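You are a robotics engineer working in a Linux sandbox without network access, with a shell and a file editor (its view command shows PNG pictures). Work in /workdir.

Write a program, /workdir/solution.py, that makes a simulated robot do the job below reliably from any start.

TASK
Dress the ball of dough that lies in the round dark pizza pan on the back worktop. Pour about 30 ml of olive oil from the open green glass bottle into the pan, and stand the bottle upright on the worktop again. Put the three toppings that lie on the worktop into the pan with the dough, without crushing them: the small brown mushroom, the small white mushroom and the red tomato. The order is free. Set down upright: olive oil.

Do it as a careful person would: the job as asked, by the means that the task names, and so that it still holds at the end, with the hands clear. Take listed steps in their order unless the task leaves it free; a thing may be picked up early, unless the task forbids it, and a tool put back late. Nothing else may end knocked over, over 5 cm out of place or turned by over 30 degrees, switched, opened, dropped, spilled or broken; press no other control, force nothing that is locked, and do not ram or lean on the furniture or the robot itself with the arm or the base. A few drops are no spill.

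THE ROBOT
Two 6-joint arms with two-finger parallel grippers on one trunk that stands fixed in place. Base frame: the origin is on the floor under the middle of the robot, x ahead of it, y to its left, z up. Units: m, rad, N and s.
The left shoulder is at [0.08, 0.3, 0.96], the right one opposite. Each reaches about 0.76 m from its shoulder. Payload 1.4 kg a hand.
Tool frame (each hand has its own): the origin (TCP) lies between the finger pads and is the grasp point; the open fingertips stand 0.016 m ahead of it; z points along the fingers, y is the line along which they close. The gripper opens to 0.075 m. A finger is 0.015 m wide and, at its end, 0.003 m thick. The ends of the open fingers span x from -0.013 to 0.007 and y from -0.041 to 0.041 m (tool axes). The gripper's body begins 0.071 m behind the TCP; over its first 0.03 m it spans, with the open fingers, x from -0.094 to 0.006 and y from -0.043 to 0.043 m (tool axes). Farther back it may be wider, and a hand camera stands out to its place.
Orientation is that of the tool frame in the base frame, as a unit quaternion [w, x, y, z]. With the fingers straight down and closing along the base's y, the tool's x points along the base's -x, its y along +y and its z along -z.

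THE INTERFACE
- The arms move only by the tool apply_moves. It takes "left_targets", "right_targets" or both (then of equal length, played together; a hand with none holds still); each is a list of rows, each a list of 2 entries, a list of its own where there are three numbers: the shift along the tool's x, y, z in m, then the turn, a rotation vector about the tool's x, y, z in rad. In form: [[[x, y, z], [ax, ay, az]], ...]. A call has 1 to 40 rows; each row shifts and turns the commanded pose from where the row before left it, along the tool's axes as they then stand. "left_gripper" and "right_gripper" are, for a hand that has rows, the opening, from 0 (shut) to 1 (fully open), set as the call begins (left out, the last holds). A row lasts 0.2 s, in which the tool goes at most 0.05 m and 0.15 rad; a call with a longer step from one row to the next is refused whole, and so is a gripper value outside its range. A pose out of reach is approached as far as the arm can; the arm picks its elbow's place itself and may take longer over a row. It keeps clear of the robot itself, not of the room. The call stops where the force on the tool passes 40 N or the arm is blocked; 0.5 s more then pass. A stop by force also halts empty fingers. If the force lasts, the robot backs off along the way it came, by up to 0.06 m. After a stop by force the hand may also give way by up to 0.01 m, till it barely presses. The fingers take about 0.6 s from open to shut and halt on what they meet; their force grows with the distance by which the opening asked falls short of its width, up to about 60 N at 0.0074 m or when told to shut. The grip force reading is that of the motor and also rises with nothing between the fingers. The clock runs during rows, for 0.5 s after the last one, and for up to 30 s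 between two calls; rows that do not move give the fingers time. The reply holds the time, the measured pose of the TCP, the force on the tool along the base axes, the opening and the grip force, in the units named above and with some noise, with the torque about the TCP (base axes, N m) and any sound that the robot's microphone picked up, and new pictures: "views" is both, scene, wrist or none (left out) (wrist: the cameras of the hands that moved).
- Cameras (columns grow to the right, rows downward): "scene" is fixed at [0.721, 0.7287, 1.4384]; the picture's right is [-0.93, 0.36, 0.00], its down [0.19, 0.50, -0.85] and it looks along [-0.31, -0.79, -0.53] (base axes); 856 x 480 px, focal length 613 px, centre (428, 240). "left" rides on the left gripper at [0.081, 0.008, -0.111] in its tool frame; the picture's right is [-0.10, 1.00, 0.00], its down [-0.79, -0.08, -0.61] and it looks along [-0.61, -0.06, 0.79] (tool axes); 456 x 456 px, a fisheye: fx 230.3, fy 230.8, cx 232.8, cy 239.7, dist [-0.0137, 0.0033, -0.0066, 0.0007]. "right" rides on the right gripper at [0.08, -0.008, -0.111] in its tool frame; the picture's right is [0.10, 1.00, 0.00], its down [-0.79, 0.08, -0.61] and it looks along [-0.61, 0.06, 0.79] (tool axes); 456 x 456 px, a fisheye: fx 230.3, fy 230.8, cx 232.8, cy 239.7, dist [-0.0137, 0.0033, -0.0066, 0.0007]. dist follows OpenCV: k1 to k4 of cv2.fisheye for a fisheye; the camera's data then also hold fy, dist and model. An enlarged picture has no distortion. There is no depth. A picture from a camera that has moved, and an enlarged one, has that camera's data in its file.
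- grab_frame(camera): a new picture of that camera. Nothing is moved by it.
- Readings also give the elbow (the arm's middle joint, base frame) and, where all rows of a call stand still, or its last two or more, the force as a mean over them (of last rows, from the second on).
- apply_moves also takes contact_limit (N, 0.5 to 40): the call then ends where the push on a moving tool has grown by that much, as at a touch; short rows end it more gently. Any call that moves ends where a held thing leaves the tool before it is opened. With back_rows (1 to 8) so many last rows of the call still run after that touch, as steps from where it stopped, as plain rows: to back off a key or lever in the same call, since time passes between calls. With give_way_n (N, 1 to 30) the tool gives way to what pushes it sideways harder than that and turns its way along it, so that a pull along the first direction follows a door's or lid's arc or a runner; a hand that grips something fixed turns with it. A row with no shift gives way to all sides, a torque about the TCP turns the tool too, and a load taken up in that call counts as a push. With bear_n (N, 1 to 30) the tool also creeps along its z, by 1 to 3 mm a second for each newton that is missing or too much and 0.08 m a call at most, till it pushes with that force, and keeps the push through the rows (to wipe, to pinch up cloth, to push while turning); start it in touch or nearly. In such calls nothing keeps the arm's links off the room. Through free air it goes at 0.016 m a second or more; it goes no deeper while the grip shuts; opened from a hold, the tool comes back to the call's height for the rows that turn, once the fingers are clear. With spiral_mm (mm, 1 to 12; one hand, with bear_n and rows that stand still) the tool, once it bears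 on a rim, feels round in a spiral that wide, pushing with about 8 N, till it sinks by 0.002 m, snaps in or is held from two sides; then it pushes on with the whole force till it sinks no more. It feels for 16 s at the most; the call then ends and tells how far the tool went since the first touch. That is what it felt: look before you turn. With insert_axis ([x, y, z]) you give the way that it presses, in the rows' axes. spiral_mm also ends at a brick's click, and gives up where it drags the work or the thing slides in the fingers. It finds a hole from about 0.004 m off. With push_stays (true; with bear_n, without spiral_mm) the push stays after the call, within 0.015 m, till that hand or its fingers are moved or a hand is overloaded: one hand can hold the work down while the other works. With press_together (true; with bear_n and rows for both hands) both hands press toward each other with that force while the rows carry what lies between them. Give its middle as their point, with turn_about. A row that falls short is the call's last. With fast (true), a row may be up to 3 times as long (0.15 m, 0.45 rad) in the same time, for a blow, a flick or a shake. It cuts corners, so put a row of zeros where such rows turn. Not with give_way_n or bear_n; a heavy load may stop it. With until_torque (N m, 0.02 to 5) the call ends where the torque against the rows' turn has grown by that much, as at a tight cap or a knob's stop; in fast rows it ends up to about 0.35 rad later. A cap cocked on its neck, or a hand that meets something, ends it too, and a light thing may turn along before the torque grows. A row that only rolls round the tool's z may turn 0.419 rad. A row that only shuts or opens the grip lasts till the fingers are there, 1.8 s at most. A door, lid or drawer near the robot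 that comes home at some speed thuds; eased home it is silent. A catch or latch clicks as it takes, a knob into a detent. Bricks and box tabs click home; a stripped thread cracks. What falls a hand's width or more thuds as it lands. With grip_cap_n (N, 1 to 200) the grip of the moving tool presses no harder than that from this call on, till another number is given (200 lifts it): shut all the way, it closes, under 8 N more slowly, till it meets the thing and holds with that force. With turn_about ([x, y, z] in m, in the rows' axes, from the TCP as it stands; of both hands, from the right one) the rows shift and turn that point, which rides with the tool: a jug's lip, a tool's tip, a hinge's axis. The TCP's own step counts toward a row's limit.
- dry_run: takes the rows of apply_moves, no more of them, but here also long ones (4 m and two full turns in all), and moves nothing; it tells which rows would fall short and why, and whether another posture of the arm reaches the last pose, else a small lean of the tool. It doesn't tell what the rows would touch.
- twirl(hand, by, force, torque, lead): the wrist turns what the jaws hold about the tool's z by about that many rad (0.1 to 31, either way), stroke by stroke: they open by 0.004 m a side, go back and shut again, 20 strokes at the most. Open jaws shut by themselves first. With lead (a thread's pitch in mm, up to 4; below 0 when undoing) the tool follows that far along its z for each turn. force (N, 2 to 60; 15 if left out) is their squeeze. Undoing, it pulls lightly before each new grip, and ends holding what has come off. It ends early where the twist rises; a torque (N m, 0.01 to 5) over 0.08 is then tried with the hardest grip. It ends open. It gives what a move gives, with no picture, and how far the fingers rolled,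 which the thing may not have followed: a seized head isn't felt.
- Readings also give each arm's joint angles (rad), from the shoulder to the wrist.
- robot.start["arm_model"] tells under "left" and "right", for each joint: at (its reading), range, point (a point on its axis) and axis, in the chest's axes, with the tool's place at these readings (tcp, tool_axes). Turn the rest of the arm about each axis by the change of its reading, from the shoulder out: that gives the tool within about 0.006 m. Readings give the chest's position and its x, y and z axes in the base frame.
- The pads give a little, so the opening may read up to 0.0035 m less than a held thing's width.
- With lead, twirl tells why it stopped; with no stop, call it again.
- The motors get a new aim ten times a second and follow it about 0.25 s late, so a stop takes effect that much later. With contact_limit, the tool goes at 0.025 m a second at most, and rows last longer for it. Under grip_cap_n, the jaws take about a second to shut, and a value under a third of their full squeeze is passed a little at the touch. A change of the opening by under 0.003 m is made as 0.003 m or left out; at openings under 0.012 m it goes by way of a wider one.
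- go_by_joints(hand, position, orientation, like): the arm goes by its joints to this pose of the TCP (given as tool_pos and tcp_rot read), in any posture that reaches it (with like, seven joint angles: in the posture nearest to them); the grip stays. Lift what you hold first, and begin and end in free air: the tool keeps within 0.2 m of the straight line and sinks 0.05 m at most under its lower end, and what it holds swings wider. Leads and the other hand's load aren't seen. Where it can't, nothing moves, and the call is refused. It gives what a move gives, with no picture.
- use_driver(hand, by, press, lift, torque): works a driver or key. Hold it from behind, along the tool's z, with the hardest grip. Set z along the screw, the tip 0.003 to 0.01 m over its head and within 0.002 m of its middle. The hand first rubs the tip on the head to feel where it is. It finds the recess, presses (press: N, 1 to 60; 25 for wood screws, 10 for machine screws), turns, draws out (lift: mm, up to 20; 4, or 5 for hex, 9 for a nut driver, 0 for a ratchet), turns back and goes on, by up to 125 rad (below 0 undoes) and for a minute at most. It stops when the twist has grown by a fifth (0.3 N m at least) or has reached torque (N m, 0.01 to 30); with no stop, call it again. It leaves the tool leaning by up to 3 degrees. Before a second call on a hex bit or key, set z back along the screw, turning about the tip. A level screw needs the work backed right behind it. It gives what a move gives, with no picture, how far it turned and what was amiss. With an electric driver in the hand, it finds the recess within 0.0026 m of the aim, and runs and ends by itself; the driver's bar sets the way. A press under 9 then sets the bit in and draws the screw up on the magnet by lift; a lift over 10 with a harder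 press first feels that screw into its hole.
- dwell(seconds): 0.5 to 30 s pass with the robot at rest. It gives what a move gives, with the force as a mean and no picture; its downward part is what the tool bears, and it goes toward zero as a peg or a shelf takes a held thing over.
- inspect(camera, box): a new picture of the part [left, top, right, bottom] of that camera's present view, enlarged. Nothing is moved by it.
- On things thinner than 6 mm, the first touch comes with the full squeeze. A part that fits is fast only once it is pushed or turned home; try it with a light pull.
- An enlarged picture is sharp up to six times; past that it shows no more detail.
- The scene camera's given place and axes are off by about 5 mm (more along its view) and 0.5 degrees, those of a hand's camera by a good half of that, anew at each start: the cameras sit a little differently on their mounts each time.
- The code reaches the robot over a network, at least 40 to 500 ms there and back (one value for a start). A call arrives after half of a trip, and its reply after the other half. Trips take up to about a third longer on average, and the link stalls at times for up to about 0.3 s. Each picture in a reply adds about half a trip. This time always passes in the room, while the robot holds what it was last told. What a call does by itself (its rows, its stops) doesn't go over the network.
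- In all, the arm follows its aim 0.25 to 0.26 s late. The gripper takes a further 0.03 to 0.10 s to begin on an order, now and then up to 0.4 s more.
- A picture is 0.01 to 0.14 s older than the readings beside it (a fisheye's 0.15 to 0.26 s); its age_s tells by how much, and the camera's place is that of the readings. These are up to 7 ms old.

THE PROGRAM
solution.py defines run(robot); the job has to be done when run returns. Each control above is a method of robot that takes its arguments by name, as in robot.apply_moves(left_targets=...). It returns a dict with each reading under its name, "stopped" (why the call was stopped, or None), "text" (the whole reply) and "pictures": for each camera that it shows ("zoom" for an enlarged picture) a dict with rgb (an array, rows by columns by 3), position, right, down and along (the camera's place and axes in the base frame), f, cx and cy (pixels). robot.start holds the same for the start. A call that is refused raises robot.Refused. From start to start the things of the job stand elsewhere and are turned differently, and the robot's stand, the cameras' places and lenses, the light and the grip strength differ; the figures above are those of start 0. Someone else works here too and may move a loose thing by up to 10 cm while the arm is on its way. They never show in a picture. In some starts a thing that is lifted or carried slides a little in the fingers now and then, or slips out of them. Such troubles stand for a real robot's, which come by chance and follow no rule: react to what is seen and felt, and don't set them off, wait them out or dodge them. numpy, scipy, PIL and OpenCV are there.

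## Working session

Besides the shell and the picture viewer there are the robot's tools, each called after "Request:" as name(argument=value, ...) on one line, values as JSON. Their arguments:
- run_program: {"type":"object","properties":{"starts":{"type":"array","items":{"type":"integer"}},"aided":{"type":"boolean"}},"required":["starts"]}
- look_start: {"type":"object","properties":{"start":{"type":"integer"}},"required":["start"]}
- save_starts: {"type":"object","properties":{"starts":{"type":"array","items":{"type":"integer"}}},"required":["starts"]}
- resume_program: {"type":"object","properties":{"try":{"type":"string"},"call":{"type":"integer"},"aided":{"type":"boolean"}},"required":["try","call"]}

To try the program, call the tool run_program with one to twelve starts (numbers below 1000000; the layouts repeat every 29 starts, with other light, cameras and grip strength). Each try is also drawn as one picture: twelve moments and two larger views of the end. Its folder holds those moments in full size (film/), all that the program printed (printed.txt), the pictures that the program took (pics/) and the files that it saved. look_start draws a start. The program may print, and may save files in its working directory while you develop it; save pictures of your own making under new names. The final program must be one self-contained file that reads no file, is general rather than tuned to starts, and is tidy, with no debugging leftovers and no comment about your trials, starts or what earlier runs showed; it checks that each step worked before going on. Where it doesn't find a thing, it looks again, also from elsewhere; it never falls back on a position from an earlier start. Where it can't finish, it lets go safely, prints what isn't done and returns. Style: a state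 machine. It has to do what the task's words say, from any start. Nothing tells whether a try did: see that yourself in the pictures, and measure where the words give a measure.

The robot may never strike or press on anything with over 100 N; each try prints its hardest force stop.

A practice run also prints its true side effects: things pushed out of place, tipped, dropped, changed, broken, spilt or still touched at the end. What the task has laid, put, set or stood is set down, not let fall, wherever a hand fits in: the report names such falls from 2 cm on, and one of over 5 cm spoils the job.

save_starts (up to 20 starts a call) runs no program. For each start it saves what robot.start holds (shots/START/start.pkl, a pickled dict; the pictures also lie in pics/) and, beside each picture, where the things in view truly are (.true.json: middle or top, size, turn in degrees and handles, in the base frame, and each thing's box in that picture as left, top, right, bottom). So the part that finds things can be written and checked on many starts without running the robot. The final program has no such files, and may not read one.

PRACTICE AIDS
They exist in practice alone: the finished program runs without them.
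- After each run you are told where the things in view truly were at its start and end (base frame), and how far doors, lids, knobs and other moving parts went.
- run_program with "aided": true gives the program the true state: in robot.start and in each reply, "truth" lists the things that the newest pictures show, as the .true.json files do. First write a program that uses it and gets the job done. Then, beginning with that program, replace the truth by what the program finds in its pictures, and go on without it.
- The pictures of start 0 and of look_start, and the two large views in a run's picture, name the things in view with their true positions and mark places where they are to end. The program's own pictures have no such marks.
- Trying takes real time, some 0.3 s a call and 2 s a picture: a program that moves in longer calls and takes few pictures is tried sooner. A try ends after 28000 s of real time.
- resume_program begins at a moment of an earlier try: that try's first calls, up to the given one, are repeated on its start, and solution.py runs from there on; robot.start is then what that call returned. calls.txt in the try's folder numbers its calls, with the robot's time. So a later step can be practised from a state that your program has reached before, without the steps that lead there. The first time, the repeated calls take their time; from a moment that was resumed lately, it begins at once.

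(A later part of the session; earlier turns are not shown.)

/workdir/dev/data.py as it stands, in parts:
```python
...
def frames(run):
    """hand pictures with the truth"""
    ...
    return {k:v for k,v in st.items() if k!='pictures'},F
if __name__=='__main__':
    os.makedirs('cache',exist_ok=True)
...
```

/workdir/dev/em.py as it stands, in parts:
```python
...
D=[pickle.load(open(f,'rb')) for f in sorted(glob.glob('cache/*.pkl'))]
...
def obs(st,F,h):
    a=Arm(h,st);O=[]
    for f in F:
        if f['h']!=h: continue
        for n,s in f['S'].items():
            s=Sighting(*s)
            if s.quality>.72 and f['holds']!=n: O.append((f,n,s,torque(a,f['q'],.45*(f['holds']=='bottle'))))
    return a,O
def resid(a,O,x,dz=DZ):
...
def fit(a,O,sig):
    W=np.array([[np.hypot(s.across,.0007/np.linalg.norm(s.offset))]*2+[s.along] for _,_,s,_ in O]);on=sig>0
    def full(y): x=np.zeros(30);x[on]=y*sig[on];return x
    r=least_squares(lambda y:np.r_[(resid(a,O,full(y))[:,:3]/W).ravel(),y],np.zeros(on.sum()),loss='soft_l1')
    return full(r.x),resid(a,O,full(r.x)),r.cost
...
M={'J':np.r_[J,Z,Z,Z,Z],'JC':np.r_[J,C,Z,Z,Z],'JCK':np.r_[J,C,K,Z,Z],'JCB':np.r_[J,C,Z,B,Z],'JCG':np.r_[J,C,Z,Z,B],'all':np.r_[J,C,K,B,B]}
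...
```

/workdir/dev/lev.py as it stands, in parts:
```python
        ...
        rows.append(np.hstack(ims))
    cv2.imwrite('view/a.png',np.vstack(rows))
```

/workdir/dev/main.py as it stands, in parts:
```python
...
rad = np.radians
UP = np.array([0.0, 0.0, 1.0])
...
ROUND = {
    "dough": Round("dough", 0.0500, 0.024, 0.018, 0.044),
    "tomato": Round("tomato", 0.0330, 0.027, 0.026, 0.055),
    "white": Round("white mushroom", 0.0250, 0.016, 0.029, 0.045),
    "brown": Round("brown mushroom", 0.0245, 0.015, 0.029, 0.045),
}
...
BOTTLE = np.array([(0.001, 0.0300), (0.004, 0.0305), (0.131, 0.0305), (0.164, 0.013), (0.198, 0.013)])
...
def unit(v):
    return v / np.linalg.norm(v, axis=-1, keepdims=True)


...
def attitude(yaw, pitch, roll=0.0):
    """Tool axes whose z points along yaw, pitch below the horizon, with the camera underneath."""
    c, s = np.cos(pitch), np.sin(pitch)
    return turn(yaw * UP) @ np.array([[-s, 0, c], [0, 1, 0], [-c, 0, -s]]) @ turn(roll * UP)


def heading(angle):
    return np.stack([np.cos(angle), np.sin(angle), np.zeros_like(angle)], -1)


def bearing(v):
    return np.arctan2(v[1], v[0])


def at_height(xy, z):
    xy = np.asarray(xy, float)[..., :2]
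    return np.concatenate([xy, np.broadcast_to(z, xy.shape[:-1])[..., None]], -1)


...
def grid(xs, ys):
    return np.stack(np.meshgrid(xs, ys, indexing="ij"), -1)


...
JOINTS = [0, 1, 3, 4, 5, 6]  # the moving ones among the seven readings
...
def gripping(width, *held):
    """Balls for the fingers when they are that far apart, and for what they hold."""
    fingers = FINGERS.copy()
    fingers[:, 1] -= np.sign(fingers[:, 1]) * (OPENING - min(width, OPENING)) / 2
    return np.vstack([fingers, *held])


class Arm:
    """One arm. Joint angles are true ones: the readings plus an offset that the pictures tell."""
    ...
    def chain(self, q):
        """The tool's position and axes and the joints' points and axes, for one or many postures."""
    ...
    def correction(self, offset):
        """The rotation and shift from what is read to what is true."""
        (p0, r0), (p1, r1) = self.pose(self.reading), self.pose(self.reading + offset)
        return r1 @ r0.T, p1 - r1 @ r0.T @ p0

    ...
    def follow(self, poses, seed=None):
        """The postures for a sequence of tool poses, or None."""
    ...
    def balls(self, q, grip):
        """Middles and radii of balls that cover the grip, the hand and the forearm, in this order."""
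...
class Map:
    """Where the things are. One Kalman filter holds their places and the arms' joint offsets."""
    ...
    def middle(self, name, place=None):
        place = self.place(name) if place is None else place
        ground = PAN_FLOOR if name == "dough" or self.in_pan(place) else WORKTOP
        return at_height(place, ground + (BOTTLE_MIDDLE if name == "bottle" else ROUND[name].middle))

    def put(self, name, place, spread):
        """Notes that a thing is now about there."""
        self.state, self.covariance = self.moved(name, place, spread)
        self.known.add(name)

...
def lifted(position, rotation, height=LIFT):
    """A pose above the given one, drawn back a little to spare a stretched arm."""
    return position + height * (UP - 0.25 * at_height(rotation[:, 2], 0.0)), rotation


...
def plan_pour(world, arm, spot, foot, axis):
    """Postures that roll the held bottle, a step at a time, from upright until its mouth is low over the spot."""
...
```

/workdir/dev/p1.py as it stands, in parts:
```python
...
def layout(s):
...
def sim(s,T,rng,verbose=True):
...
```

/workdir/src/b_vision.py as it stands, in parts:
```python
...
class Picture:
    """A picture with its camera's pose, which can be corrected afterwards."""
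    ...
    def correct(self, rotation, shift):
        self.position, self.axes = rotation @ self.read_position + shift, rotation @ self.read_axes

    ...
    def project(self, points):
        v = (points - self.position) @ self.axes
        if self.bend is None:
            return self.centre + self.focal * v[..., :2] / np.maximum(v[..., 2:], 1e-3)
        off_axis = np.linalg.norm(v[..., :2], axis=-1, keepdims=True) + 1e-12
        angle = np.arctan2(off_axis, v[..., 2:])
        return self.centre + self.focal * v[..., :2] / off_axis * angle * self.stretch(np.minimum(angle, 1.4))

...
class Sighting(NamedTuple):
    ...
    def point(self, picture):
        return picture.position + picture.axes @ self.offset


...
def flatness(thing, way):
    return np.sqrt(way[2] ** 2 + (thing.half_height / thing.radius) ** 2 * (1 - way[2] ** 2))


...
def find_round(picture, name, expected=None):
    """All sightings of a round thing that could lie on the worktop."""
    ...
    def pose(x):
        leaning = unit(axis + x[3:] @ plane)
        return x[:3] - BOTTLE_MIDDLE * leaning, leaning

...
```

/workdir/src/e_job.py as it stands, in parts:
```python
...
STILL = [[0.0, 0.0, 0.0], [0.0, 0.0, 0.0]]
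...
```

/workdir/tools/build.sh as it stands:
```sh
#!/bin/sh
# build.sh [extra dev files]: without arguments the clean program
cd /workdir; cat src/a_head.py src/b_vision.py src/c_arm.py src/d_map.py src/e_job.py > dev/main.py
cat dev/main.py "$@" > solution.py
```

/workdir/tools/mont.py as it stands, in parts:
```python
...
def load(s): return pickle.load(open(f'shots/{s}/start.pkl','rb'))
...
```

```bash
cd /workdir; cat > dev/show.py <<'E'
from data import *
def show(run,idx,out='view/a.png',scale=1.0,cols=4):
    st,F=frames(run);ims=[]
    for f in F:
        if f['i'] not in idx: continue
        p=Picture(f['data']);a=Arm(f['h'],st);a.reading=f['q'];x=f['note']['x'];p.correct(*a.correction(x[:6] if f['h']=='left' else x[6:12]))
        im=(255*(p.rgb[...,::-1]/255)**.75).astype(np.uint8).copy();im=cv2.resize(im,None,fx=scale,fy=scale);w=Map((Arm('left',st),Arm('right',st)));w.state=x;w.pan=f['note']['pan']
        for n in ROUND:
            cv2.drawMarker(im,tuple((scale*p.project(w.middle(n))).astype(int)),(255,255,0),0,8)
            for s in find_round(p,n,w.middle(n)):
                pt=s.point(p);d=np.linalg.norm(s.offset);way=unit(pt-p.position);lv=unit(np.cross(way,UP));pl=np.array([lv,flatness(ROUND[n],way)*np.cross(way,lv)])
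                ring=p.project(p.position+way+np.tan(np.arcsin(ROUND[n].radius/d))*heading(np.linspace(0,6.3,24))[:,:2]@pl)
                for u in ring: cv2.circle(im,tuple((scale*(u+.5)).astype(int)),1,(0,255,0),-1)
                cv2.putText(im,f'{n[0]}{s.quality:.2f}',tuple((scale*ring[6*list(ROUND).index(n)]).astype(int)),0,.4,(0,255,255))
        cv2.putText(im,f"{f['i']} {f['state']} age{f['data'].get('age_s')}",(3,14),0,.5,(0,255,255));ims.append(im)
    while len(ims)%cols and len(ims)>cols: ims.append(0*ims[0])
    cv2.imwrite(out,np.vstack([np.hstack(ims[k:k+cols]) for k in range(0,len(ims),cols)]))
if __name__=='__main__': show(sys.argv[1],[int(a) for a in sys.argv[2:]])
E
python dev/show.py 012_start16 145 148 150 153 159 161 191 196; python - <<'E'
import pickle,numpy as np
L=pickle.load(open('/workdir/runs/012_start16/log.pkl','rb'))
for i in range(147,158):
    n,kw,r,note=L[i]
    print(i,n,r.get('time_s'),len(kw.get('right_targets',[])),r.get('right_tool_pos'),r.get('right_joint angles'),r.get('right_wrist_force'),np.round(note['arms']['right'][2],3))
E
```

```text
147 apply_moves 171.0 7 [0.3832, -0.1837, 0.9144] [0.353, -0.093, 0.0, 2.276, 0.297, 1.574, -0.045] [-0.6, 0.6, -2.3] [ 0.353 -0.095  2.259  0.304  1.574 -0.047]
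148 grab_frame None 0 None None None [ 0.353 -0.095  2.259  0.304  1.574 -0.047]
149 apply_moves 176.7 21 [0.6274, -0.0191, 0.9428] [0.463, 0.997, 0.0, 0.663, 0.679, 1.573, -0.047] [-11.1, -6.1, -4.7] [ 0.466  1.006  0.644  0.687  1.574 -0.045]
150 grab_frame None 0 None None None [ 0.466  1.006  0.644  0.687  1.574 -0.045]
151 apply_moves 178.4 5 [0.6405, -0.0162, 0.9264] [0.459, 1.019, 0.0, 0.707, 0.574, 1.576, -0.044] [-8.6, -4.9, -1.4] [ 0.457  1.027  0.716  0.56   1.575 -0.041]
152 apply_moves 179.3 2 [0.6411, -0.0162, 0.9218] [0.459, 1.026, 0.0, 0.712, 0.564, 1.576, -0.044] [-3.3, -1.0, 0.4] [ 0.456  1.033  0.723  0.549  1.575 -0.039]
153 grab_frame None 0 None None None [ 0.456  1.033  0.723  0.549  1.575 -0.039]
154 apply_moves 180.6 3 [0.64, -0.0169, 0.8953] [0.459, 1.044, 0.0, 0.771, 0.51, 1.576, -0.044] [5.4, 3.5, 0.2] [ 0.456  1.034  0.776  0.495  1.575 -0.039]
155 apply_moves 181.6 2 [0.643, -0.0153, 0.9063] [0.457, 1.033, 0.0, 0.763, 0.504, 1.576, -0.038] [-7.0, -3.7, -2.3] [ 0.455  1.021  0.775  0.492  1.575 -0.037]
156 apply_moves 183.1 4 [0.6432, -0.0157, 0.9031] [0.457, 1.035, 0.0, 0.768, 0.499, 1.574, -0.04] [6.6, 4.2, 1.6] [ 0.455  1.021  0.775  0.492  1.575 -0.037]
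157 apply_moves 185.3 8 [0.5941, -0.0393, 0.9627] [0.457, 0.716, 0.0, 1.105, 0.485, 1.576, -0.037] [8.2, 3.7, 1.8] [ 0.455  0.703  1.111  0.474  1.575 -0.037]
```

View /workdir/view/a.png

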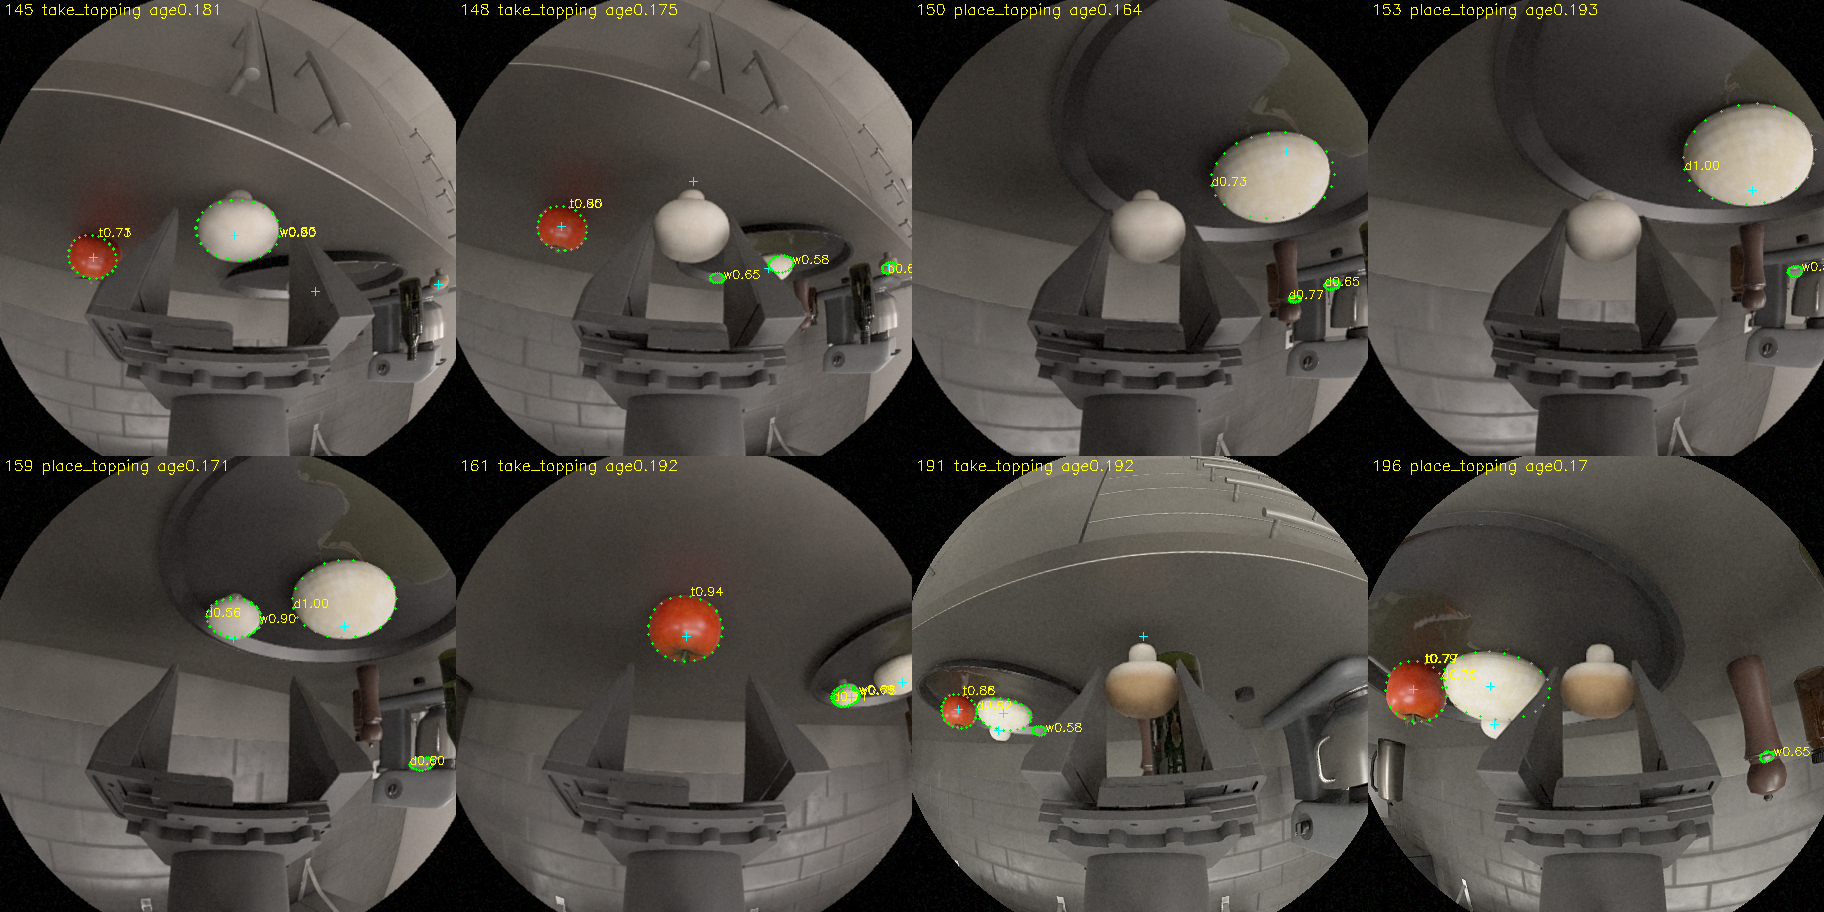

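```bash
cd /workdir; cat > dev/t13.py <<'E'
from em import *
for di,(st,F) in enumerate(D):
  for h in ('left','right'):
    a=Arm(h,st);G=[f for f in F if f['h']==h];c=np.array([(f['pos']-a.pose(f['q'])[0])@a.pose(f['q'])[1] for f in G]);m=np.median(c,0)
    print(di,h,m*1e3,[(f['i'],((x-m)*1e3).round(1).tolist()) for f,x in zip(G,c) if np.linalg.norm(x-m)>.0012])
st,F=D[1];a,O=obs(st,F,'right')
O1=[o for o in O if o[0]['i']<150];O2=[o for o in O if o[0]['i']>150]
for OO in (O1,O2):
    x,R,c=fit(a,OO,M['JCB']);print(np.degrees(x[:6]),x[6:9]*1e3,c)
    for o,r in zip(O,resid(a,O,x)): 
        if 130<o[0]['i']<190: print('   ',o[0]['i'],o[1],np.degrees(r[:2]),r[2:],o[3])
E
python dev/t13.py
```

```text
0 left [  79.88    7.73 -111.49] []
0 right [  78.95   -7.88 -111.25] []
1 left [  80.34    7.47 -111.88] []
1 right [  80.79   -9.25 -112.52] [(165, [-1.1, -0.8, 0.3]), (175, [0.8, 1.0, -0.1])]
2 left [  80.27    8.14 -111.64] []
2 right [  81.02   -6.94 -112.28] [(36, [-1.0, 0.9, 0.4])]
3 left [  80.13    8.   -111.49] []
3 right [  80.2    -6.89 -111.97] []
[-2.59  4.   -2.87  5.85 -1.8   0.39] [-0.69  1.63 12.88] 16.37928303954594
    134 tomato [0.   0.21] [-0.02  0.33] [ 0.    3.91  5.13  0.77 -0.    0.  ]
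    134 white [-0.07  0.1 ] [-0.03  0.21] [ 0.    3.91  5.13  0.77 -0.    0.  ]
    137 tomato [0.08 0.03] [-0.01  0.31] [ 0.    4.11  4.87  0.77 -0.    0.  ]
    137 white [ 0.23 -0.32] [-0.03  0.18] [ 0.    4.11  4.87  0.77 -0.    0.  ]
    140 tomato [0.08 0.22] [-0.01  0.35] [ 0.    3.15  5.13  0.78 -0.    0.  ]
    140 white [ 0.07 -0.11] [-0.04  0.22] [ 0.    3.15  5.13  0.78 -0.    0.  ]
    143 tomato [0.18 0.55] [-0.    0.31] [ 0.    3.92  4.89  0.79 -0.    0.  ]
    143 white [-0.1 -0. ] [-0.03  0.18] [ 0.    3.92  4.89  0.79 -0.    0.  ]
    145 tomato [-0.36  0.05] [0.1  0.28] [ 0.    4.74  4.49  0.79 -0.    0.  ]
    145 white [-0.06 -1.28] [-0.02  0.14] [ 0.    4.74  4.49  0.79 -0.    0.  ]
    148 tomato [ 0.13 -0.04] [-0.   0.3] [ 0.    4.24  4.92  0.77 -0.    0.  ]
    150 dough [-6.27  2.49] [-0.03  0.19] [ 0.   11.37  5.28  0.88 -0.    0.  ]
    153 dough [-4.75 -6.73] [-0.01  0.18] [ 0.   11.54  5.35  0.91 -0.    0.  ]
    159 dough [-3.17 -5.45] [-0.    0.22] [ 0.   10.11  5.36  0.91 -0.    0.  ]
    159 white [-3.36 -3.53] [-0.01  0.22] [ 0.   10.11  5.36  0.91 -0.    0.  ]
    161 tomato [-4.81 -2.21] [-0.01  0.21] [ 0.    6.99  5.12  0.79 -0.    0.  ]
    165 tomato [-6.17 -2.22] [-0.02  0.17] [ 0.    7.62  4.98  0.79 -0.    0.  ]
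    165 white [-2.08 -1.21] [0.02 0.4 ] [ 0.    7.62  4.98  0.79 -0.    0.  ]
    167 tomato [-8.06 -4.2 ] [-0.02  0.14] [ 0.    8.33  4.81  0.79 -0.    0.  ]
    167 white [-2.2  -0.87] [0.2  0.38] [ 0.    8.33  4.81  0.79 -0.    0.  ]
    172 white [ 0.29 -1.7 ] [-0.02  0.25] [0.   9.44 5.19 0.76 0.   0.01]
    175 white [ 0.55 -2.53] [-0.03  0.23] [0.   9.72 5.11 0.78 0.   0.01]
    180 dough [-0.79 -3.22] [0.   0.27] [0.   8.73 5.18 0.78 0.   0.01]
    180 tomato [-0.66 -3.13] [0.03 0.19] [0.   8.73 5.18 0.78 0.   0.01]
    180 white [-0.28 -2.45] [-0.02  0.27] [0.   8.73 5.18 0.78 0.   0.01]
[-1.39  1.88 -1.65  1.84 -0.9   2.14] [ 4.61 -0.61  0.54] 37.89586445362217
    134 tomato [0.51 1.24] [-0.05  0.34] [ 0.    3.91  5.13  0.77 -0.    0.  ]
    134 white [1.81 1.03] [-0.05  0.21] [ 0.    3.91  5.13  0.77 -0.    0.  ]
    137 tomato [0.56 1.32] [-0.04  0.32] [ 0.    4.11  4.87  0.77 -0.    0.  ]
    137 white [2.47 0.99] [-0.06  0.18] [ 0.    4.11  4.87  0.77 -0.    0.  ]
    140 tomato [0.91 1.26] [-0.05  0.36] [ 0.    3.15  5.13  0.78 -0.    0.  ]
    140 white [2.64 1.09] [-0.06  0.23] [ 0.    3.15  5.13  0.78 -0.    0.  ]
    143 tomato [1.14 1.57] [-0.04  0.32] [ 0.    3.92  4.89  0.79 -0.    0.  ]
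    143 white [3.43 1.33] [-0.06  0.18] [ 0.    3.92  4.89  0.79 -0.    0.  ]
    145 tomato [0.76 1.49] [0.06 0.29] [ 0.    4.74  4.49  0.79 -0.    0.  ]
    145 white [4.76 0.93] [-0.05  0.14] [ 0.    4.74  4.49  0.79 -0.    0.  ]
    148 tomato [0.95 0.57] [-0.04  0.32] [ 0.    4.24  4.92  0.77 -0.    0.  ]
    150 dough [-3.47  7.13] [-0.02  0.19] [ 0.   11.37  5.28  0.88 -0.    0.  ]
    153 dough [-0.18 -0.28] [0.03 0.17] [ 0.   11.54  5.35  0.91 -0.    0.  ]
    159 dough [ 0.8  -0.55] [-0.    0.22] [ 0.   10.11  5.36  0.91 -0.    0.  ]
    159 white [1.57 0.41] [-0.04  0.23] [ 0.   10.11  5.36  0.91 -0.    0.  ]
    161 tomato [-0.79  0.25] [-0.05  0.22] [ 0.    6.99  5.12  0.79 -0.    0.  ]
    165 tomato [-1.27 -0.34] [-0.05  0.18] [ 0.    7.62  4.98  0.79 -0.    0.  ]
    165 white [-0.25  0.2 ] [0.04 0.39] [ 0.    7.62  4.98  0.79 -0.    0.  ]
    167 tomato [-1.57 -1.15] [-0.05  0.14] [ 0.    8.33  4.81  0.79 -0.    0.  ]
    167 white [-0.25  0.62] [0.22 0.37] [ 0.    8.33  4.81  0.79 -0.    0.  ]
    172 white [-0.13  0.16] [-0.06  0.26] [0.   9.44 5.19 0.76 0.   0.01]
    175 white [0.36 0.91] [-0.07  0.24] [0.   9.72 5.11 0.78 0.   0.01]
    180 dough [ 0.59 -0.61] [-0.02  0.27] [0.   8.73 5.18 0.78 0.   0.01]
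    180 tomato [ 1.71 -0.02] [-0.   0.2] [0.   8.73 5.18 0.78 0.   0.01]
    180 white [0.88 0.43] [-0.06  0.28] [0.   8.73 5.18 0.78 0.   0.01]
```

```bash
cd /workdir; cat > dev/t13.py <<'E'
from em import *
import em
runs=[f[6:-4] for f in sorted(glob.glob('cache/*.pkl'))]
def play(Q,B):
    e=np.zeros(6);out=[]
    for k in range(len(Q)):
        if k: e=np.clip(e-(Q[k]-Q[k-1]),-B,B)
        out.append(e)
    return np.array(out)
for run,(st,F) in zip(runs,D):
  L=pickle.load(open(f'runs/{run}/log.pkl','rb'))
  for h in('left','right'):
    Q=[]
    for l in L: Q.append(np.array(l[2][h+'_joint angles'])[JOINTS] if h+'_joint angles' in l[2] else Q[-1])
    Q=np.array(Q);a,O=obs(st,F,h);idx=[o[0]['i'] for o in O]
    W=np.array([[np.hypot(s.across,.001/np.linalg.norm(s.offset))]*2+[s.along] for _,_,s,_ in O]);sig=np.r_[J,C,K]
    def R(y):
        E=play(Q,abs(y[18:])*rad(1))
        for o,i in zip(O,idx):o[0]['dir']=E[i]
        return resid(a,O,np.r_[y[:18]*sig,np.ones(6),Z])
    r=least_squares(lambda y:np.r_[((R(y)[:,:3]+[0,0,.025])/W).ravel(),y],np.r_[np.zeros(18),np.full(6,.3)]);r0=R(r.x)
    print(run,h,f'{r.cost:.0f} rms {np.degrees(np.sqrt((r0[:,:2]**2).mean())):.2f}','J',np.degrees(r.x[:6]*J),'B',abs(r.x[18:]),'K',np.degrees(r.x[12:18]*K),[(i,o[1],np.degrees(e[:2]).round(1).tolist()) for i,o,e in zip(idx,O,r0) if np.hypot(*e[:2])>rad(1.3)])
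E
python dev/t13.py
```

```text
012_start10 left 13 rms 0.24 J [-0.48  1.42 -1.34  2.94  0.77 -0.43] B [0.19 0.09 0.   0.   0.14 0.33] K [0.   0.05 0.   0.36 0.81 0.17] []
012_start10 right 14 rms 0.25 J [ 0.11 -0.43 -0.2   0.85  0.91 -0.45] B [0.26 0.04 0.   0.   0.27 0.03] K [ 0.    0.03  0.01  0.27  0.04 -0.  ] []
012_start16 left 9 rms 0.26 J [-0.22 -0.72 -0.37 -1.36 -1.    1.03] B [0.11 0.   0.01 0.05 0.   0.09] K [ 0.    0.04  0.03  0.53  0.01 -0.04] []
012_start16 right 185 rms 1.22 J [-0.82  5.65 -3.13  3.02 -0.93  1.71] B [0.44 0.08 0.36 0.   0.14 0.01] K [-0.   -0.25 -0.04  2.86  0.17 -0.01] [(145, 'white', [1.8, -0.6]), (150, 'dough', [-2.6, 5.6]), (161, 'tomato', [-1.5, -0.1]), (165, 'tomato', [-2.2, -1.9]), (167, 'tomato', [-2.7, -3.4]), (180, 'tomato', [1.8, 0.8]), (180, 'white', [1.5, 0.9])]
012_start26 left 13 rms 0.23 J [ 1.25 -2.45  0.36 -3.19  0.98  0.07] B [0.12 0.01 0.02 0.06 0.   0.11] K [ 0.    0.13  0.21 -0.69 -0.13 -0.06] []
012_start26 right 28 rms 0.49 J [-0.38  0.4  -0.43  0.21 -0.86 -0.21] B [0.24 0.03 0.   0.03 0.04 0.02] K [-0.   -0.04  0.06  0.74  0.1  -0.05] [(163, 'dough', [0.6, -2.2]), (191, 'tomato', [1.1, 1.1])]
012_start4 left 8 rms 0.32 J [-0.53  0.01 -0.66 -0.47 -1.25 -3.77] B [0.15 0.   0.04 0.06 0.   0.02] K [0.   0.03 0.02 0.47 0.14 0.13] [(117, 'dough', [-0.0, -1.7])]
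012_start4 right 50 rms 0.56 J [-1.32  2.06 -1.43  1.9  -0.68  3.33] B [0.11 0.11 0.   0.15 0.36 0.  ] K [-0.   -0.08 -0.1   1.03  0.29  0.01] [(157, 'tomato', [-1.4, -0.1]), (166, 'dough', [1.4, -1.0]), (171, 'tomato', [0.2, 1.9])]
```

```bash
cd /workdir; cat > dev/x1.py <<'E'
def run(robot):
    np.set_printoptions(precision=1,suppress=True,linewidth=200)
    r=robot.start
    def rep(tag):
        g=robot.grab_frame(camera='right');p=Picture(g['pictures']['right'])
        m=[t['centre'] for t in g['truth'] if t['name']=='mushroom' and t['centre'][1]<.1]
        S=find_round(p,'dough');s=min(S,key=lambda s:s.along)
        print(tag,r['time_s'],np.array(r['right_tool_pos'])*1e3,np.degrees(r['right_joint angles']),r['right_wrist_force'],'true-read',(np.array(m[0])-r['right_tool_pos'])*1e3,'dough',s.point(p)*1e3)
    rep('start')
    for k in range(2):
        r=robot.dwell(seconds=1);rep('dwell')
    for d in ([0,0,-.01],[0,0,-.01],[0,0,.01],[0,0,.01],[0,0,.01],[.01,0,0],[-.01,0,0],[-.01,0,0],[0,.01,0],[0,-.01,0],[0,-.01,0]):
        from scipy.spatial.transform import Rotation
        q=r['right_tcp_rot'];R=Rotation.from_quat([*q[1:],q[0]]).as_matrix()
        r=robot.apply_moves(right_targets=[[(np.array(d)@R/2).tolist(),[0,0,0]]]*2+[STILL]*2);rep(str(d))
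E
tools/build.sh dev/x1.py
```

```text
(no output)
```

Request:
resume_program(try="012_start16", call=149, aided=true)

```text
start 16: the program crashed; ended at 177 s after 1 calls; force stops 0; side effects: mushroom is still touched; picture: runs/013_start16/film.png
truly, at the start (base frame, m): olive oil bottle middle [0.498, 0.332, 0.919], turned -142.0 degrees; pizza pan middle [0.57, 0.05, 0.831], turned -90.0 degrees; back counter worktop top [0.648, -0.255, 0.82], turned -90.0 degrees; mushroom middle [0.407, 0.3, 0.842], turned 139.0 degrees; mushroom middle [0.4, -0.186, 0.842], turned -14.0 degrees; tomato middle [0.554, -0.295, 0.846], turned -168.0 degrees; lid middle [0.6, 0.45, 0.828], turned -90.0 degrees; dough ball middle [0.57, 0.05, 0.844]; pepper mill middle [0.673, 0.291, 0.871], turned -90.0 degrees; pepper mill head middle [0.673, 0.291, 0.943], turned to 0.0 degrees (shut 0.0, open 360.0); top left back counter drawer middle [0.588, 0.534, 0.709], slid to 0.0 (shut 0.0, open 0.455); middle back counter cupboard door middle [0.397, -0.353, 0.47], turned to 0.0 degrees (shut 0.0, open 94.0)
truly, at the end (base frame, m): olive oil bottle middle [0.496, 0.327, 0.919], turned -135.0 degrees; pizza pan middle [0.57, 0.05, 0.831], turned -90.0 degrees; back counter worktop top [0.648, -0.255, 0.82], turned -90.0 degrees; mushroom middle [0.407, 0.3, 0.842], turned 139.0 degrees; mushroom middle [0.623, -0.036, 0.893], turned -6.0 degrees; tomato middle [0.554, -0.295, 0.846], turned -168.0 degrees; dough ball middle [0.57, 0.05, 0.844]; pepper mill middle [0.673, 0.291, 0.871], turned -90.0 degrees; pepper mill head middle [0.673, 0.291, 0.943], turned to 0.0 degrees (shut 0.0, open 360.0)
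truly, parts that move: pepper mill head turns from 0 (shut) to 360 (open) degrees: 0 at the start, 0 to 0 on the way, 0 at the end; top left back counter drawer slides from 0 (shut) to 455 (open) mm: 0 at the start, 0 to 0 on the way, 0 at the end; middle back counter cupboard door turns from 0 (shut) to 94 (open) degrees: 0 at the start, 0 to 0 on the way, 0 at the end; stand mixer speed dial turns from 0 (shut) to 120 (open) degrees: 0 at the start, 0 to 0 on the way, 0 at the end; stand mixer head turns from 0 (shut) to 50 (open) degrees: -0 at the start, -0 to -0 on the way, -0 at the end; left back counter cupboard door turns from 0 (shut) to 94 (open) degrees: 0 at the start, 0 to 0 on the way, 0 at the end
Traceback (most recent call last):
  File "solution.py", line 1349, in run
    rep('start')
    ~~~^^^^^^^^^
  File "solution.py", line 1347, in rep
    S=find_round(p,'dough');s=min(S,key=lambda s:s.along)
                              ~~~^^^^^^^^^^^^^^^^^^^^^^^^
ValueError: min() iterable argument is empty
```

```bash
cd /workdir; sed -i "s/S=find_round(p,'dough');s=min(S,key=lambda s:s.along)/S=find_round(p,'dough',np.array([.57,.05,.844]));s=min(S,key=lambda s:s.along,default=None)/; s/s.point(p)\*1e3)/s and s.point(p)*1e3)/" dev/x1.py; tools/build.sh dev/x1.py
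```

```text
(no output)
```

Request:
resume_program(try="012_start16", call=149, aided=true)

```text
start 16: the program ran to its end; ended at 197 s after 27 calls; force stops 1, the hardest at 40 N; side effects: mushroom is still touched; picture: runs/014_start16/film.png
truly, at the start (base frame, m): olive oil bottle middle [0.498, 0.332, 0.919], turned -142.0 degrees; pizza pan middle [0.57, 0.05, 0.831], turned -90.0 degrees; back counter worktop top [0.648, -0.255, 0.82], turned -90.0 degrees; mushroom middle [0.407, 0.3, 0.842], turned 139.0 degrees; mushroom middle [0.4, -0.186, 0.842], turned -14.0 degrees; tomato middle [0.554, -0.295, 0.846], turned -168.0 degrees; lid middle [0.6, 0.45, 0.828], turned -90.0 degrees; dough ball middle [0.57, 0.05, 0.844]; pepper mill middle [0.673, 0.291, 0.871], turned -90.0 degrees; pepper mill head middle [0.673, 0.291, 0.943], turned to 0.0 degrees (shut 0.0, open 360.0); top left back counter drawer middle [0.588, 0.534, 0.709], slid to 0.0 (shut 0.0, open 0.455); middle back counter cupboard door middle [0.397, -0.353, 0.47], turned to 0.0 degrees (shut 0.0, open 94.0)
truly, at the end (base frame, m): olive oil bottle middle [0.496, 0.327, 0.919], turned -135.0 degrees; pizza pan middle [0.57, 0.05, 0.831], turned -90.0 degrees; back counter worktop top [0.648, -0.255, 0.82], turned -90.0 degrees; mushroom middle [0.407, 0.3, 0.842], turned 139.0 degrees; mushroom middle [0.599, -0.044, 0.877], turned -7.0 degrees; tomato middle [0.554, -0.295, 0.846], turned -168.0 degrees; dough ball middle [0.57, 0.05, 0.844]; pepper mill middle [0.673, 0.291, 0.871], turned -90.0 degrees; pepper mill head middle [0.673, 0.291, 0.943], turned to 0.0 degrees (shut 0.0, open 360.0)
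truly, parts that move: pepper mill head turns from 0 (shut) to 360 (open) degrees: 0 at the start, 0 to 0 on the way, 0 at the end; top left back counter drawer slides from 0 (shut) to 455 (open) mm: 0 at the start, 0 to 0 on the way, 0 at the end; middle back counter cupboard door turns from 0 (shut) to 94 (open) degrees: 0 at the start, 0 to 0 on the way, 0 at the end; left back counter cupboard door turns from 0 (shut) to 94 (open) degrees: 0 at the start, 0 to 0 on the way, 0 at the end
start 176.7 [627.2 -19.1 943. ] [26.5 57.1  0.  38.  38.9 90.1 -2.7] [-9.9, -5.9, -3.6] true-read [ -5.2 -16.9 -52. ] dough None
dwell 178.4 [628.7 -18.5 946. ] [26.6 57.1  0.  37.5 38.9 90.1 -2.7] [-10.3, -4.8, -3.1] true-read [  1.3 -13.5 -34. ] dough [577.2  57.1 862.7]
dwell 180.1 [628.7 -18.3 946.1] [26.6 57.1  0.  37.5 38.9 90.1 -2.7] [-9.2, -4.3, -3.1] true-read [  1.3 -13.7 -34.1] dough [576.3  56.5 863.4]
[0, 0, -0.01] 181.6 [626.4 -19.3 919.9] [26.6 58.3  0.  40.  37.4 90.1 -2.7] [10.2, 4.0, 1.2] true-read [  1.6 -13.7 -33.9] dough [571.6  54.6 863.6]
[0, 0, -0.01] 183.0 [627.1 -19.  912.1] [26.6 57.7  0.  43.2 34.5 90.1 -2.7] [8.1, 4.2, 1.1] true-read [  2.9 -13.  -33.1] dough [567.9  52.3 863.6]
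[0, 0, 0.01] 184.5 [627.8 -18.3 926.1] [26.6 57.   0.  41.8 35.6 90.1 -2.7] [-2.3, -1.8, -1.8] true-read [  3.2 -12.7 -33.1] dough [573.1  56.1 861. ]
[0, 0, 0.01] 186.0 [628.1 -18.3 950.7] [26.6 56.3  0.  38.1 38.6 90.1 -2.7] [-9.1, -4.5, -2.8] true-read [  1.9 -12.7 -33.7] dough [577.5  56.3 862.7]
[0, 0, 0.01] 187.5 [627.6 -18.3 957.7] [26.6 57.5  0.  34.2 41.7 90.1 -2.7] [-8.6, -5.4, -2.4] true-read [ -1.6 -14.7 -34.7] dough [580.7  57.8 865.8]
[0.01, 0, 0] 189.0 [615.8 -26.9 909.4] [26.3 62.3  0.  32.  46.8 89.9 -2.6] [-1.5, -0.8, -2.7] true-read [-18.8 -20.1 -55.4] dough [ 772.2 1264.9  997.1]
[-0.01, 0, 0] 190.5 [605.8 -28.7 898.1] [26.6 58.8  0.  40.7 42.8 90.1 -2.5] [14.4, 6.9, 1.2] true-read [12.2 -8.3 -1.1] dough [561.9  51.1 838.4]
[-0.01, 0, 0] 192.0 [601.1 -26.7 913.8] [27.1 54.   0.  47.4 38.7 90.3 -2.3] [8.6, 4.6, 1.5] true-read [  2.9 -13.3 -30.8] dough [566.   53.4 855. ]
[0, 0.01, 0] 193.4 [601.2 -16.  923.9] [28.  54.3  0.  45.  39.4 90.9 -1.5] [-8.3, -5.1, -0.9] true-read [  3.8 -13.  -29.9] dough [569.3  56.1 862.3]
[0, -0.01, 0] 194.9 [595.6 -24.  902.4] [27.6 54.7  0.  47.8 39.1 90.8 -1.7] [7.7, 4.4, -0.3] true-read [  1.4 -10.  -30.4] dough [566.4  51.1 864.6]
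[0, -0.01, 0] 196.4 [597.1 -34.8 907.1] [26.6 52.6  0.  50.9 37.5 90.4 -2.4] [7.1, 4.4, 0.7] true-read [  1.9  -9.2 -30.1] dough [566.1  49.6 865.3]
```

```bash
cd /workdir; cat runs/014_start16/calls.txt | tail -28 | head -30; ls runs/014_start16/film runs/014_start16/pics | head -50
```

```text
149 176.7 s apply_moves
150 176.7 s grab_frame
151 178.4 s dwell
152 178.4 s grab_frame
153 180.1 s dwell
154 180.1 s grab_frame
155 181.6 s apply_moves
156 181.6 s grab_frame
157 183.0 s apply_moves
158 183.1 s grab_frame
159 184.5 s apply_moves
160 184.6 s grab_frame
161 186.0 s apply_moves
162 186.0 s grab_frame
163 187.5 s apply_moves
164 187.5 s grab_frame
165 189.0 s apply_moves
166 189.0 s grab_frame
167 190.5 s apply_moves
168 190.5 s grab_frame
169 192.0 s apply_moves
170 192.0 s grab_frame
171 193.4 s apply_moves
172 193.5 s grab_frame
173 194.9 s apply_moves
174 195.0 s grab_frame
175 196.4 s apply_moves
176 196.5 s grab_frame
runs/014_start16/film:
00_171s.png
01_171s.png
02_180s.png
03_180s.png
04_180s.png
05_180s.png
06_190s.png
07_190s.png
08_190s.png
09_190s.png
10_197s.png
11_197s.png

runs/014_start16/pics:
176_right.json
176_right.png
178_right.json
178_right.png
181_right.json
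181_right.png
183_right.json
183_right.png
185_right.json
185_right.png
187_right.json
187_right.png
189_right.json
189_right.png
191_right.json
191_right.png
193_right.json
193_right.png
196_right.json
196_right.png
198_right.json
198_right.png
200_right.json
200_right.png
202_right.json
202_right.png
204_right.json
204_right.png
```

View /workdir/runs/014_start16/film.png

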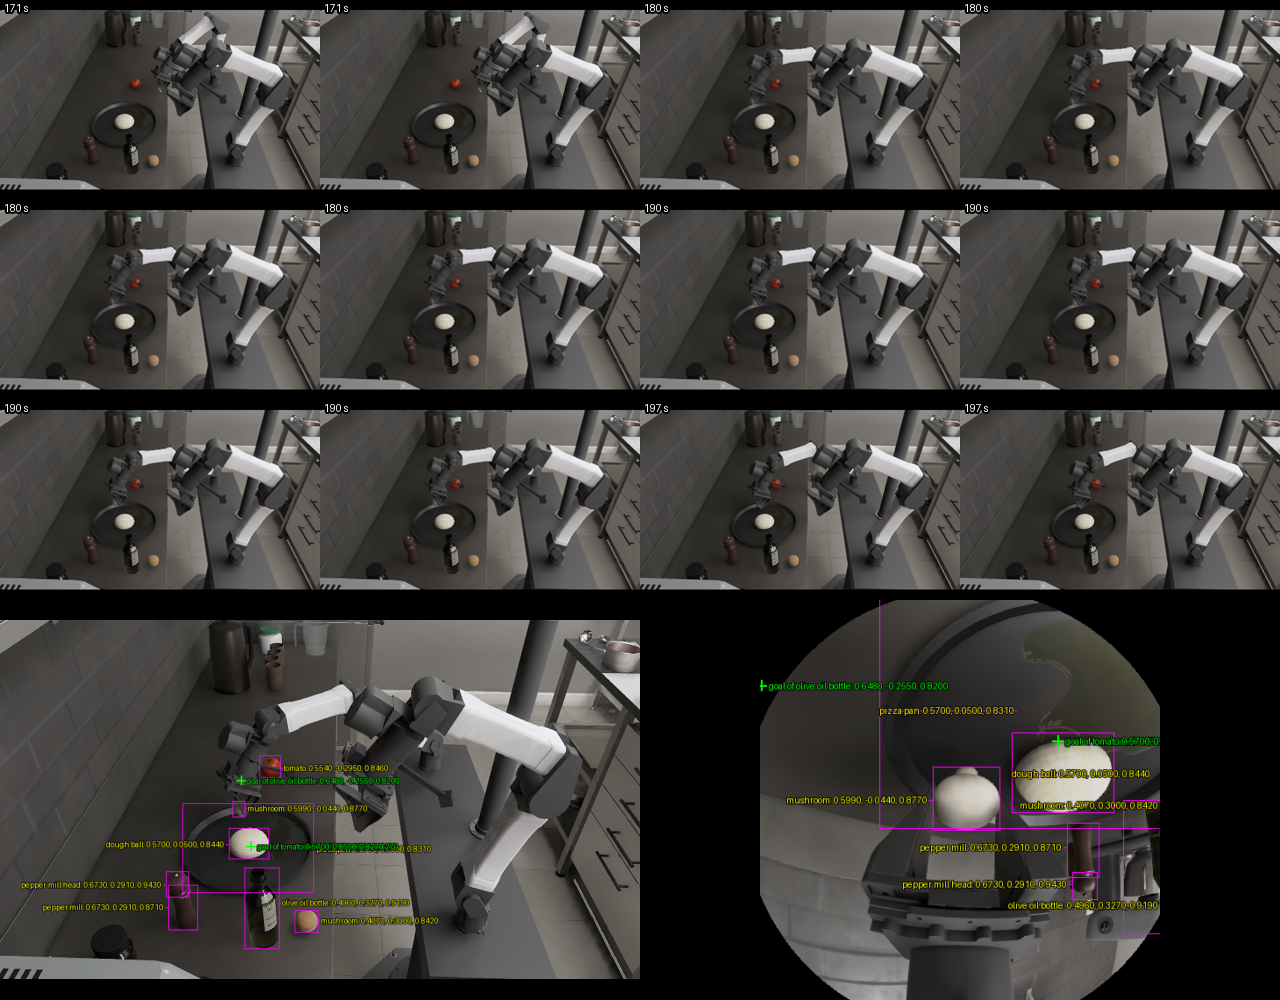

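```bash
cd /workdir; cat > dev/t13.py <<'E'
from data import *
import glob
R=[]
for f in glob.glob('runs/012*/log.pkl'):
    L=pickle.load(open(f,'rb'))
    for n,kw,r,note in L[1:]:
        for h in('left','right'):
            if h+'_targets' in kw: R.append((np.degrees(r[h+'_joint angles'][3]),np.linalg.norm(r[h+'_wrist_force'])))
R=np.array(R)
for lo in range(20,150,10):
    B=R[(R[:,0]>lo)&(R[:,0]<=lo+10)]
    if len(B):print(lo,len(B),B[:,1].mean().round(1),B[:,1].max().round(1))
a=Arm('right',L[0][2]);print(a.points,a.rest,a.tcp)
for q3 in range(0,70,10):
    q=a.rest.copy();q[2]=rad(q3);p=a.chain(q)[2];print(q3,np.linalg.norm(p[3]-p[1]))
import p1,main
for lim in (25,35,42,50):
    old=Arm.__init__
    def init(s,*k,lim=lim): old(s,*k);s.limits[0,2]=rad(lim)
    Arm.__init__=init;print('LIM',lim)
    for s in range(29):
        T=p1.layout(s);T['pan0']=T['pan'];p1.sim(s,T,np.random.default_rng(s),False)
    Arm.__init__=old
E
python dev/t13.py 2>&1 | cut -c1-220
```

```text
30 4 7.9 13.5
40 22 6.4 13.0
50 8 5.6 8.2
60 15 5.9 11.5
70 5 2.7 7.0
80 39 2.9 5.9
90 24 3.8 8.1
100 43 3.1 8.2
110 87 2.6 7.4
120 80 2.2 7.1
130 84 2.3 7.5
140 27 2.8 7.4
[[ 0.06 -0.3   0.92]
 [ 0.08 -0.3   0.96]
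 [ 0.2  -0.3   1.2 ]
 [ 0.44 -0.3   1.12]
 [ 0.48 -0.3   1.05]
 [ 0.44 -0.3   1.01]] [-0.01  0.47  1.63  1.04  1.58 -0.01] [ 0.4  -0.3   0.88]
0 0.5125518939464035
10 0.5159826987702197
20 0.5154886021268668
30 0.5110733702872984
40 0.5027706595537786
50 0.49064376480811595
60 0.47478514751813905
LIM 25
25 W57 B h0.095 sw0 P16 j6 -103 tilt 61-99 | wR p58+0 sw0 g41 @-120 s17 FAIL the tomato cannot be reached
LIM 35
25 W57 B h0.095 sw0 P16 j6 -103 tilt 61-99 | wR p58+0 sw0 g41 @-120 s17 FAIL the tomato cannot be reached
LIM 42
0 W57 B h0.11 sw-0 FAIL there is no room to pour
25 W57 B h0.095 sw0 P16 j6 -103 tilt 61-99 | wR p58+0 sw0 g41 @-120 s17 FAIL the tomato cannot be reached
LIM 50
5 W57 B h0.11 sw-0 P15 j6 -105 tilt 61-97 | wR p58+0 sw0 g41 @-120 s17 FAIL the tomato cannot be reached
25 W57 B h0.095 sw0 P16 j6 -103 tilt 61-99 | wR p58+0 sw0 g41 @-120 s17 FAIL the tomato cannot be reached
```

```bash
cd /workdir; cat > dev/t13.py <<'E'
from data import *
import p1
st=pickle.load(open(f'shots/0/start.pkl','rb'));a=Arm('right',st);L=Arm('left',st)
out=[]
for s in range(29):
    T=p1.layout(s);m=np.r_[T['tomato'],.846];r=[]
    for pitch in (58,45,40,35,32):
        pose=m,attitude(bearing(m-a.shoulder),rad(pitch));q=a.follow([pose,lifted(*pose)]);r.append(None if q is None else np.degrees([q[0][2],q[1][2]]).round().astype(int).tolist())
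    out.append((np.linalg.norm(m[:2]-a.shoulder[:2]).round(3),s,T['tomato'],T['pan'],r))
for o in sorted(out,key=lambda o:-o[0])[:6]:print(*o)
out=[]
for s in range(29):
    T=p1.layout(s);out.append((np.linalg.norm(T['bottle']-L.shoulder[:2]).round(3),s,T['bottle']))
for o in sorted(out,key=lambda o:-o[0])[:4]:print(*o)
E
python dev/t13.py 2>&1 | cut -c1-220
```

```text
0.704 25 [ 0.762 -0.252] [0.62 0.  ] [None, None, None, [21, 25], [37, 40]]
0.681 5 [ 0.741 -0.292] [ 0.62 -0.05] [None, None, [31, 30], [48, 49], [55, 57]]
0.673 11 [ 0.731 -0.354] [0.67 0.  ] [None, None, [40, 39], [54, 55], [60, 61]]
0.616 27 [ 0.674 -0.347] [0.57 0.  ] [None, [65, 63], [74, 73], [82, 82], [86, 86]]
0.61 8 [ 0.67  -0.277] [0.67 0.  ] [None, [68, 66], [76, 75], [84, 84], [88, 88]]
0.608 1 [ 0.668 -0.317] [0.57 0.  ] [None, [69, 67], [77, 76], [85, 84], [88, 89]]
0.595 8 [0.65  0.222]
0.592 18 [0.652 0.316]
0.583 2 [0.641 0.248]
0.58 5 [0.633 0.208]
```

```bash
cd /workdir; cat > dev/occ.py <<'E'
from data import *
import p1
def hidden(eye,pts,mid,rad_):
    d=eye-pts;n=np.linalg.norm(d,axis=1,keepdims=True);u=d/n;t=np.clip(((mid[None]-pts[:,None])*u[:,None]).sum(2),0,n)
    return (np.linalg.norm(pts[:,None]+t[...,None]*u[:,None]-mid[None],axis=2)<rad_).any(1)
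st=pickle.load(open(f'shots/0/start.pkl','rb'))
for pan in ([.52,-.05],[.67,.05]):
  for b in (205,225,245):
    arms=Arm('left',st),Arm('right',st);w=Map(arms);L,R=arms
    for a in arms:a.aim=a.reading=a.home
    w.pan=np.array(pan);w.put('dough',w.pan,.01);spot=w.pan+.098*heading(rad(b))[:2]
    rot=attitude(0,rad(21));foot=np.array([0,0,-.095])@rot;axis=UP@rot
    hs=np.linspace(.018,.19,14);L.holds='bottle';L.grip=gripping(.06,np.c_[foot+hs[:,None]*axis,np.interp(hs,*BOTTLE.T)+.002])
    try: tilts,first=plan_pour(w,L,spot,foot,axis)
    except Trouble: print(pan,b,'no pour');continue
    q=min(tilts,key=lambda q:abs((L.pose(q)[1]@axis)[2]));mid,rr=L.balls(q,L.grip)
    g=grid(*[np.arange(-.15,.15,.005)]*2).reshape(-1,2);r=np.linalg.norm(g,axis=1);g=g[(r<.147)&(r>.045)]+w.pan
    d=np.linalg.norm(g-spot,axis=1);wt=1/(1+np.exp((d-.075)/.012));pts=at_height(g,.826)
    dm=np.array([[*w.pan,.842]])+np.r_[[[0,0,0]],.024*heading(np.linspace(0,6.28,12))]
    print(pan,b,'elbow',np.degrees(q[2]).round(),'j6',np.degrees(q[5]).round(),'area',(wt.sum()*.25).round())
    for el in (40,50,60,70):
        s=''
        for yaw in (30,50,70,90,110):
            eye=at_height(spot,.826)-.36*attitude(rad(yaw),rad(el))[:,2]
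            s+=f' {100*(hidden(eye,pts,mid,rr)*wt).sum()/wt.sum():4.1f}+{100*(hidden(eye,pts,dm,.026)*wt).sum()/wt.sum():3.1f}'
        print('   el',el,s)
E
python dev/occ.py
```

```text
[0.52, -0.05] 205 elbow 118.0 j6 -92.0 area 140.0
   el 40   0.0+0.2  0.0+0.2  0.0+0.5  0.0+1.4  0.0+2.6
   el 50   0.4+0.2  0.1+0.3  0.1+0.5  0.1+1.3  0.1+2.5
   el 60   2.3+0.3  1.1+0.3  2.1+0.4  2.6+1.4  3.9+1.9
   el 70   8.1+0.3  7.4+0.4  9.1+1.0 11.2+1.3 14.4+1.9
[0.52, -0.05] 225 elbow 109.0 j6 -92.0 area 140.0
   el 40   0.0+0.2  0.0+0.2  0.0+0.2  0.0+0.6  0.0+1.3
   el 50   0.4+0.2  0.1+0.2  0.1+0.2  0.1+0.6  0.2+1.1
   el 60   2.2+0.3  0.6+0.2  0.8+0.5  2.3+0.7  3.8+1.1
   el 70   8.6+0.5  4.4+0.6  5.7+0.8  8.6+0.7 12.6+1.4
[0.52, -0.05] 245 elbow 92.0 j6 -98.0 area 140.0
   el 40   0.0+0.3  0.0+0.2  0.0+0.1  0.0+0.3  0.0+0.5
   el 50   0.1+0.4  0.1+0.2  0.0+0.2  0.1+0.3  0.3+0.5
   el 60   1.8+0.3  0.4+0.2  0.2+0.3  0.6+0.3  3.3+0.5
   el 70   8.1+0.7  5.8+0.6  4.8+0.4  7.0+0.3 13.2+0.7
[0.67, 0.05] 205 elbow 102.0 j6 -88.0 area 140.0
   el 40  11.0+0.2  0.0+0.2  0.0+0.5  0.0+1.4  0.0+2.6
   el 50  23.6+0.2  0.7+0.3  0.1+0.5  0.1+1.3  0.0+2.5
   el 60  18.7+0.3  4.1+0.3  2.2+0.4  1.9+1.4  2.2+1.9
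   el 70  22.8+0.3 13.9+0.4 10.9+1.0  9.4+1.3 10.6+1.9
[0.67, 0.05] 225 elbow 91.0 j6 -92.0 area 140.0
   el 40   0.5+0.2  0.0+0.2  0.0+0.2  0.0+0.6  0.0+1.3
   el 50   5.3+0.2  0.2+0.2  0.1+0.2  0.1+0.6  0.1+1.1
   el 60   9.7+0.3  1.7+0.2  1.1+0.5  2.0+0.7  2.6+1.1
   el 70  14.9+0.5  7.1+0.6  6.6+0.8  9.1+0.7 11.1+1.4
[0.67, 0.05] 245 elbow 78.0 j6 -92.0 area 140.0
   el 40   0.4+0.3  0.0+0.2  0.0+0.1  0.0+0.3  0.0+0.5
   el 50   4.4+0.4  0.2+0.2  0.1+0.2  0.1+0.3  0.1+0.5
   el 60   9.1+0.3  1.5+0.2  0.5+0.3  0.7+0.3  2.3+0.5
   el 70  16.3+0.7  7.4+0.6  3.8+0.4  5.4+0.3  8.6+0.7
```

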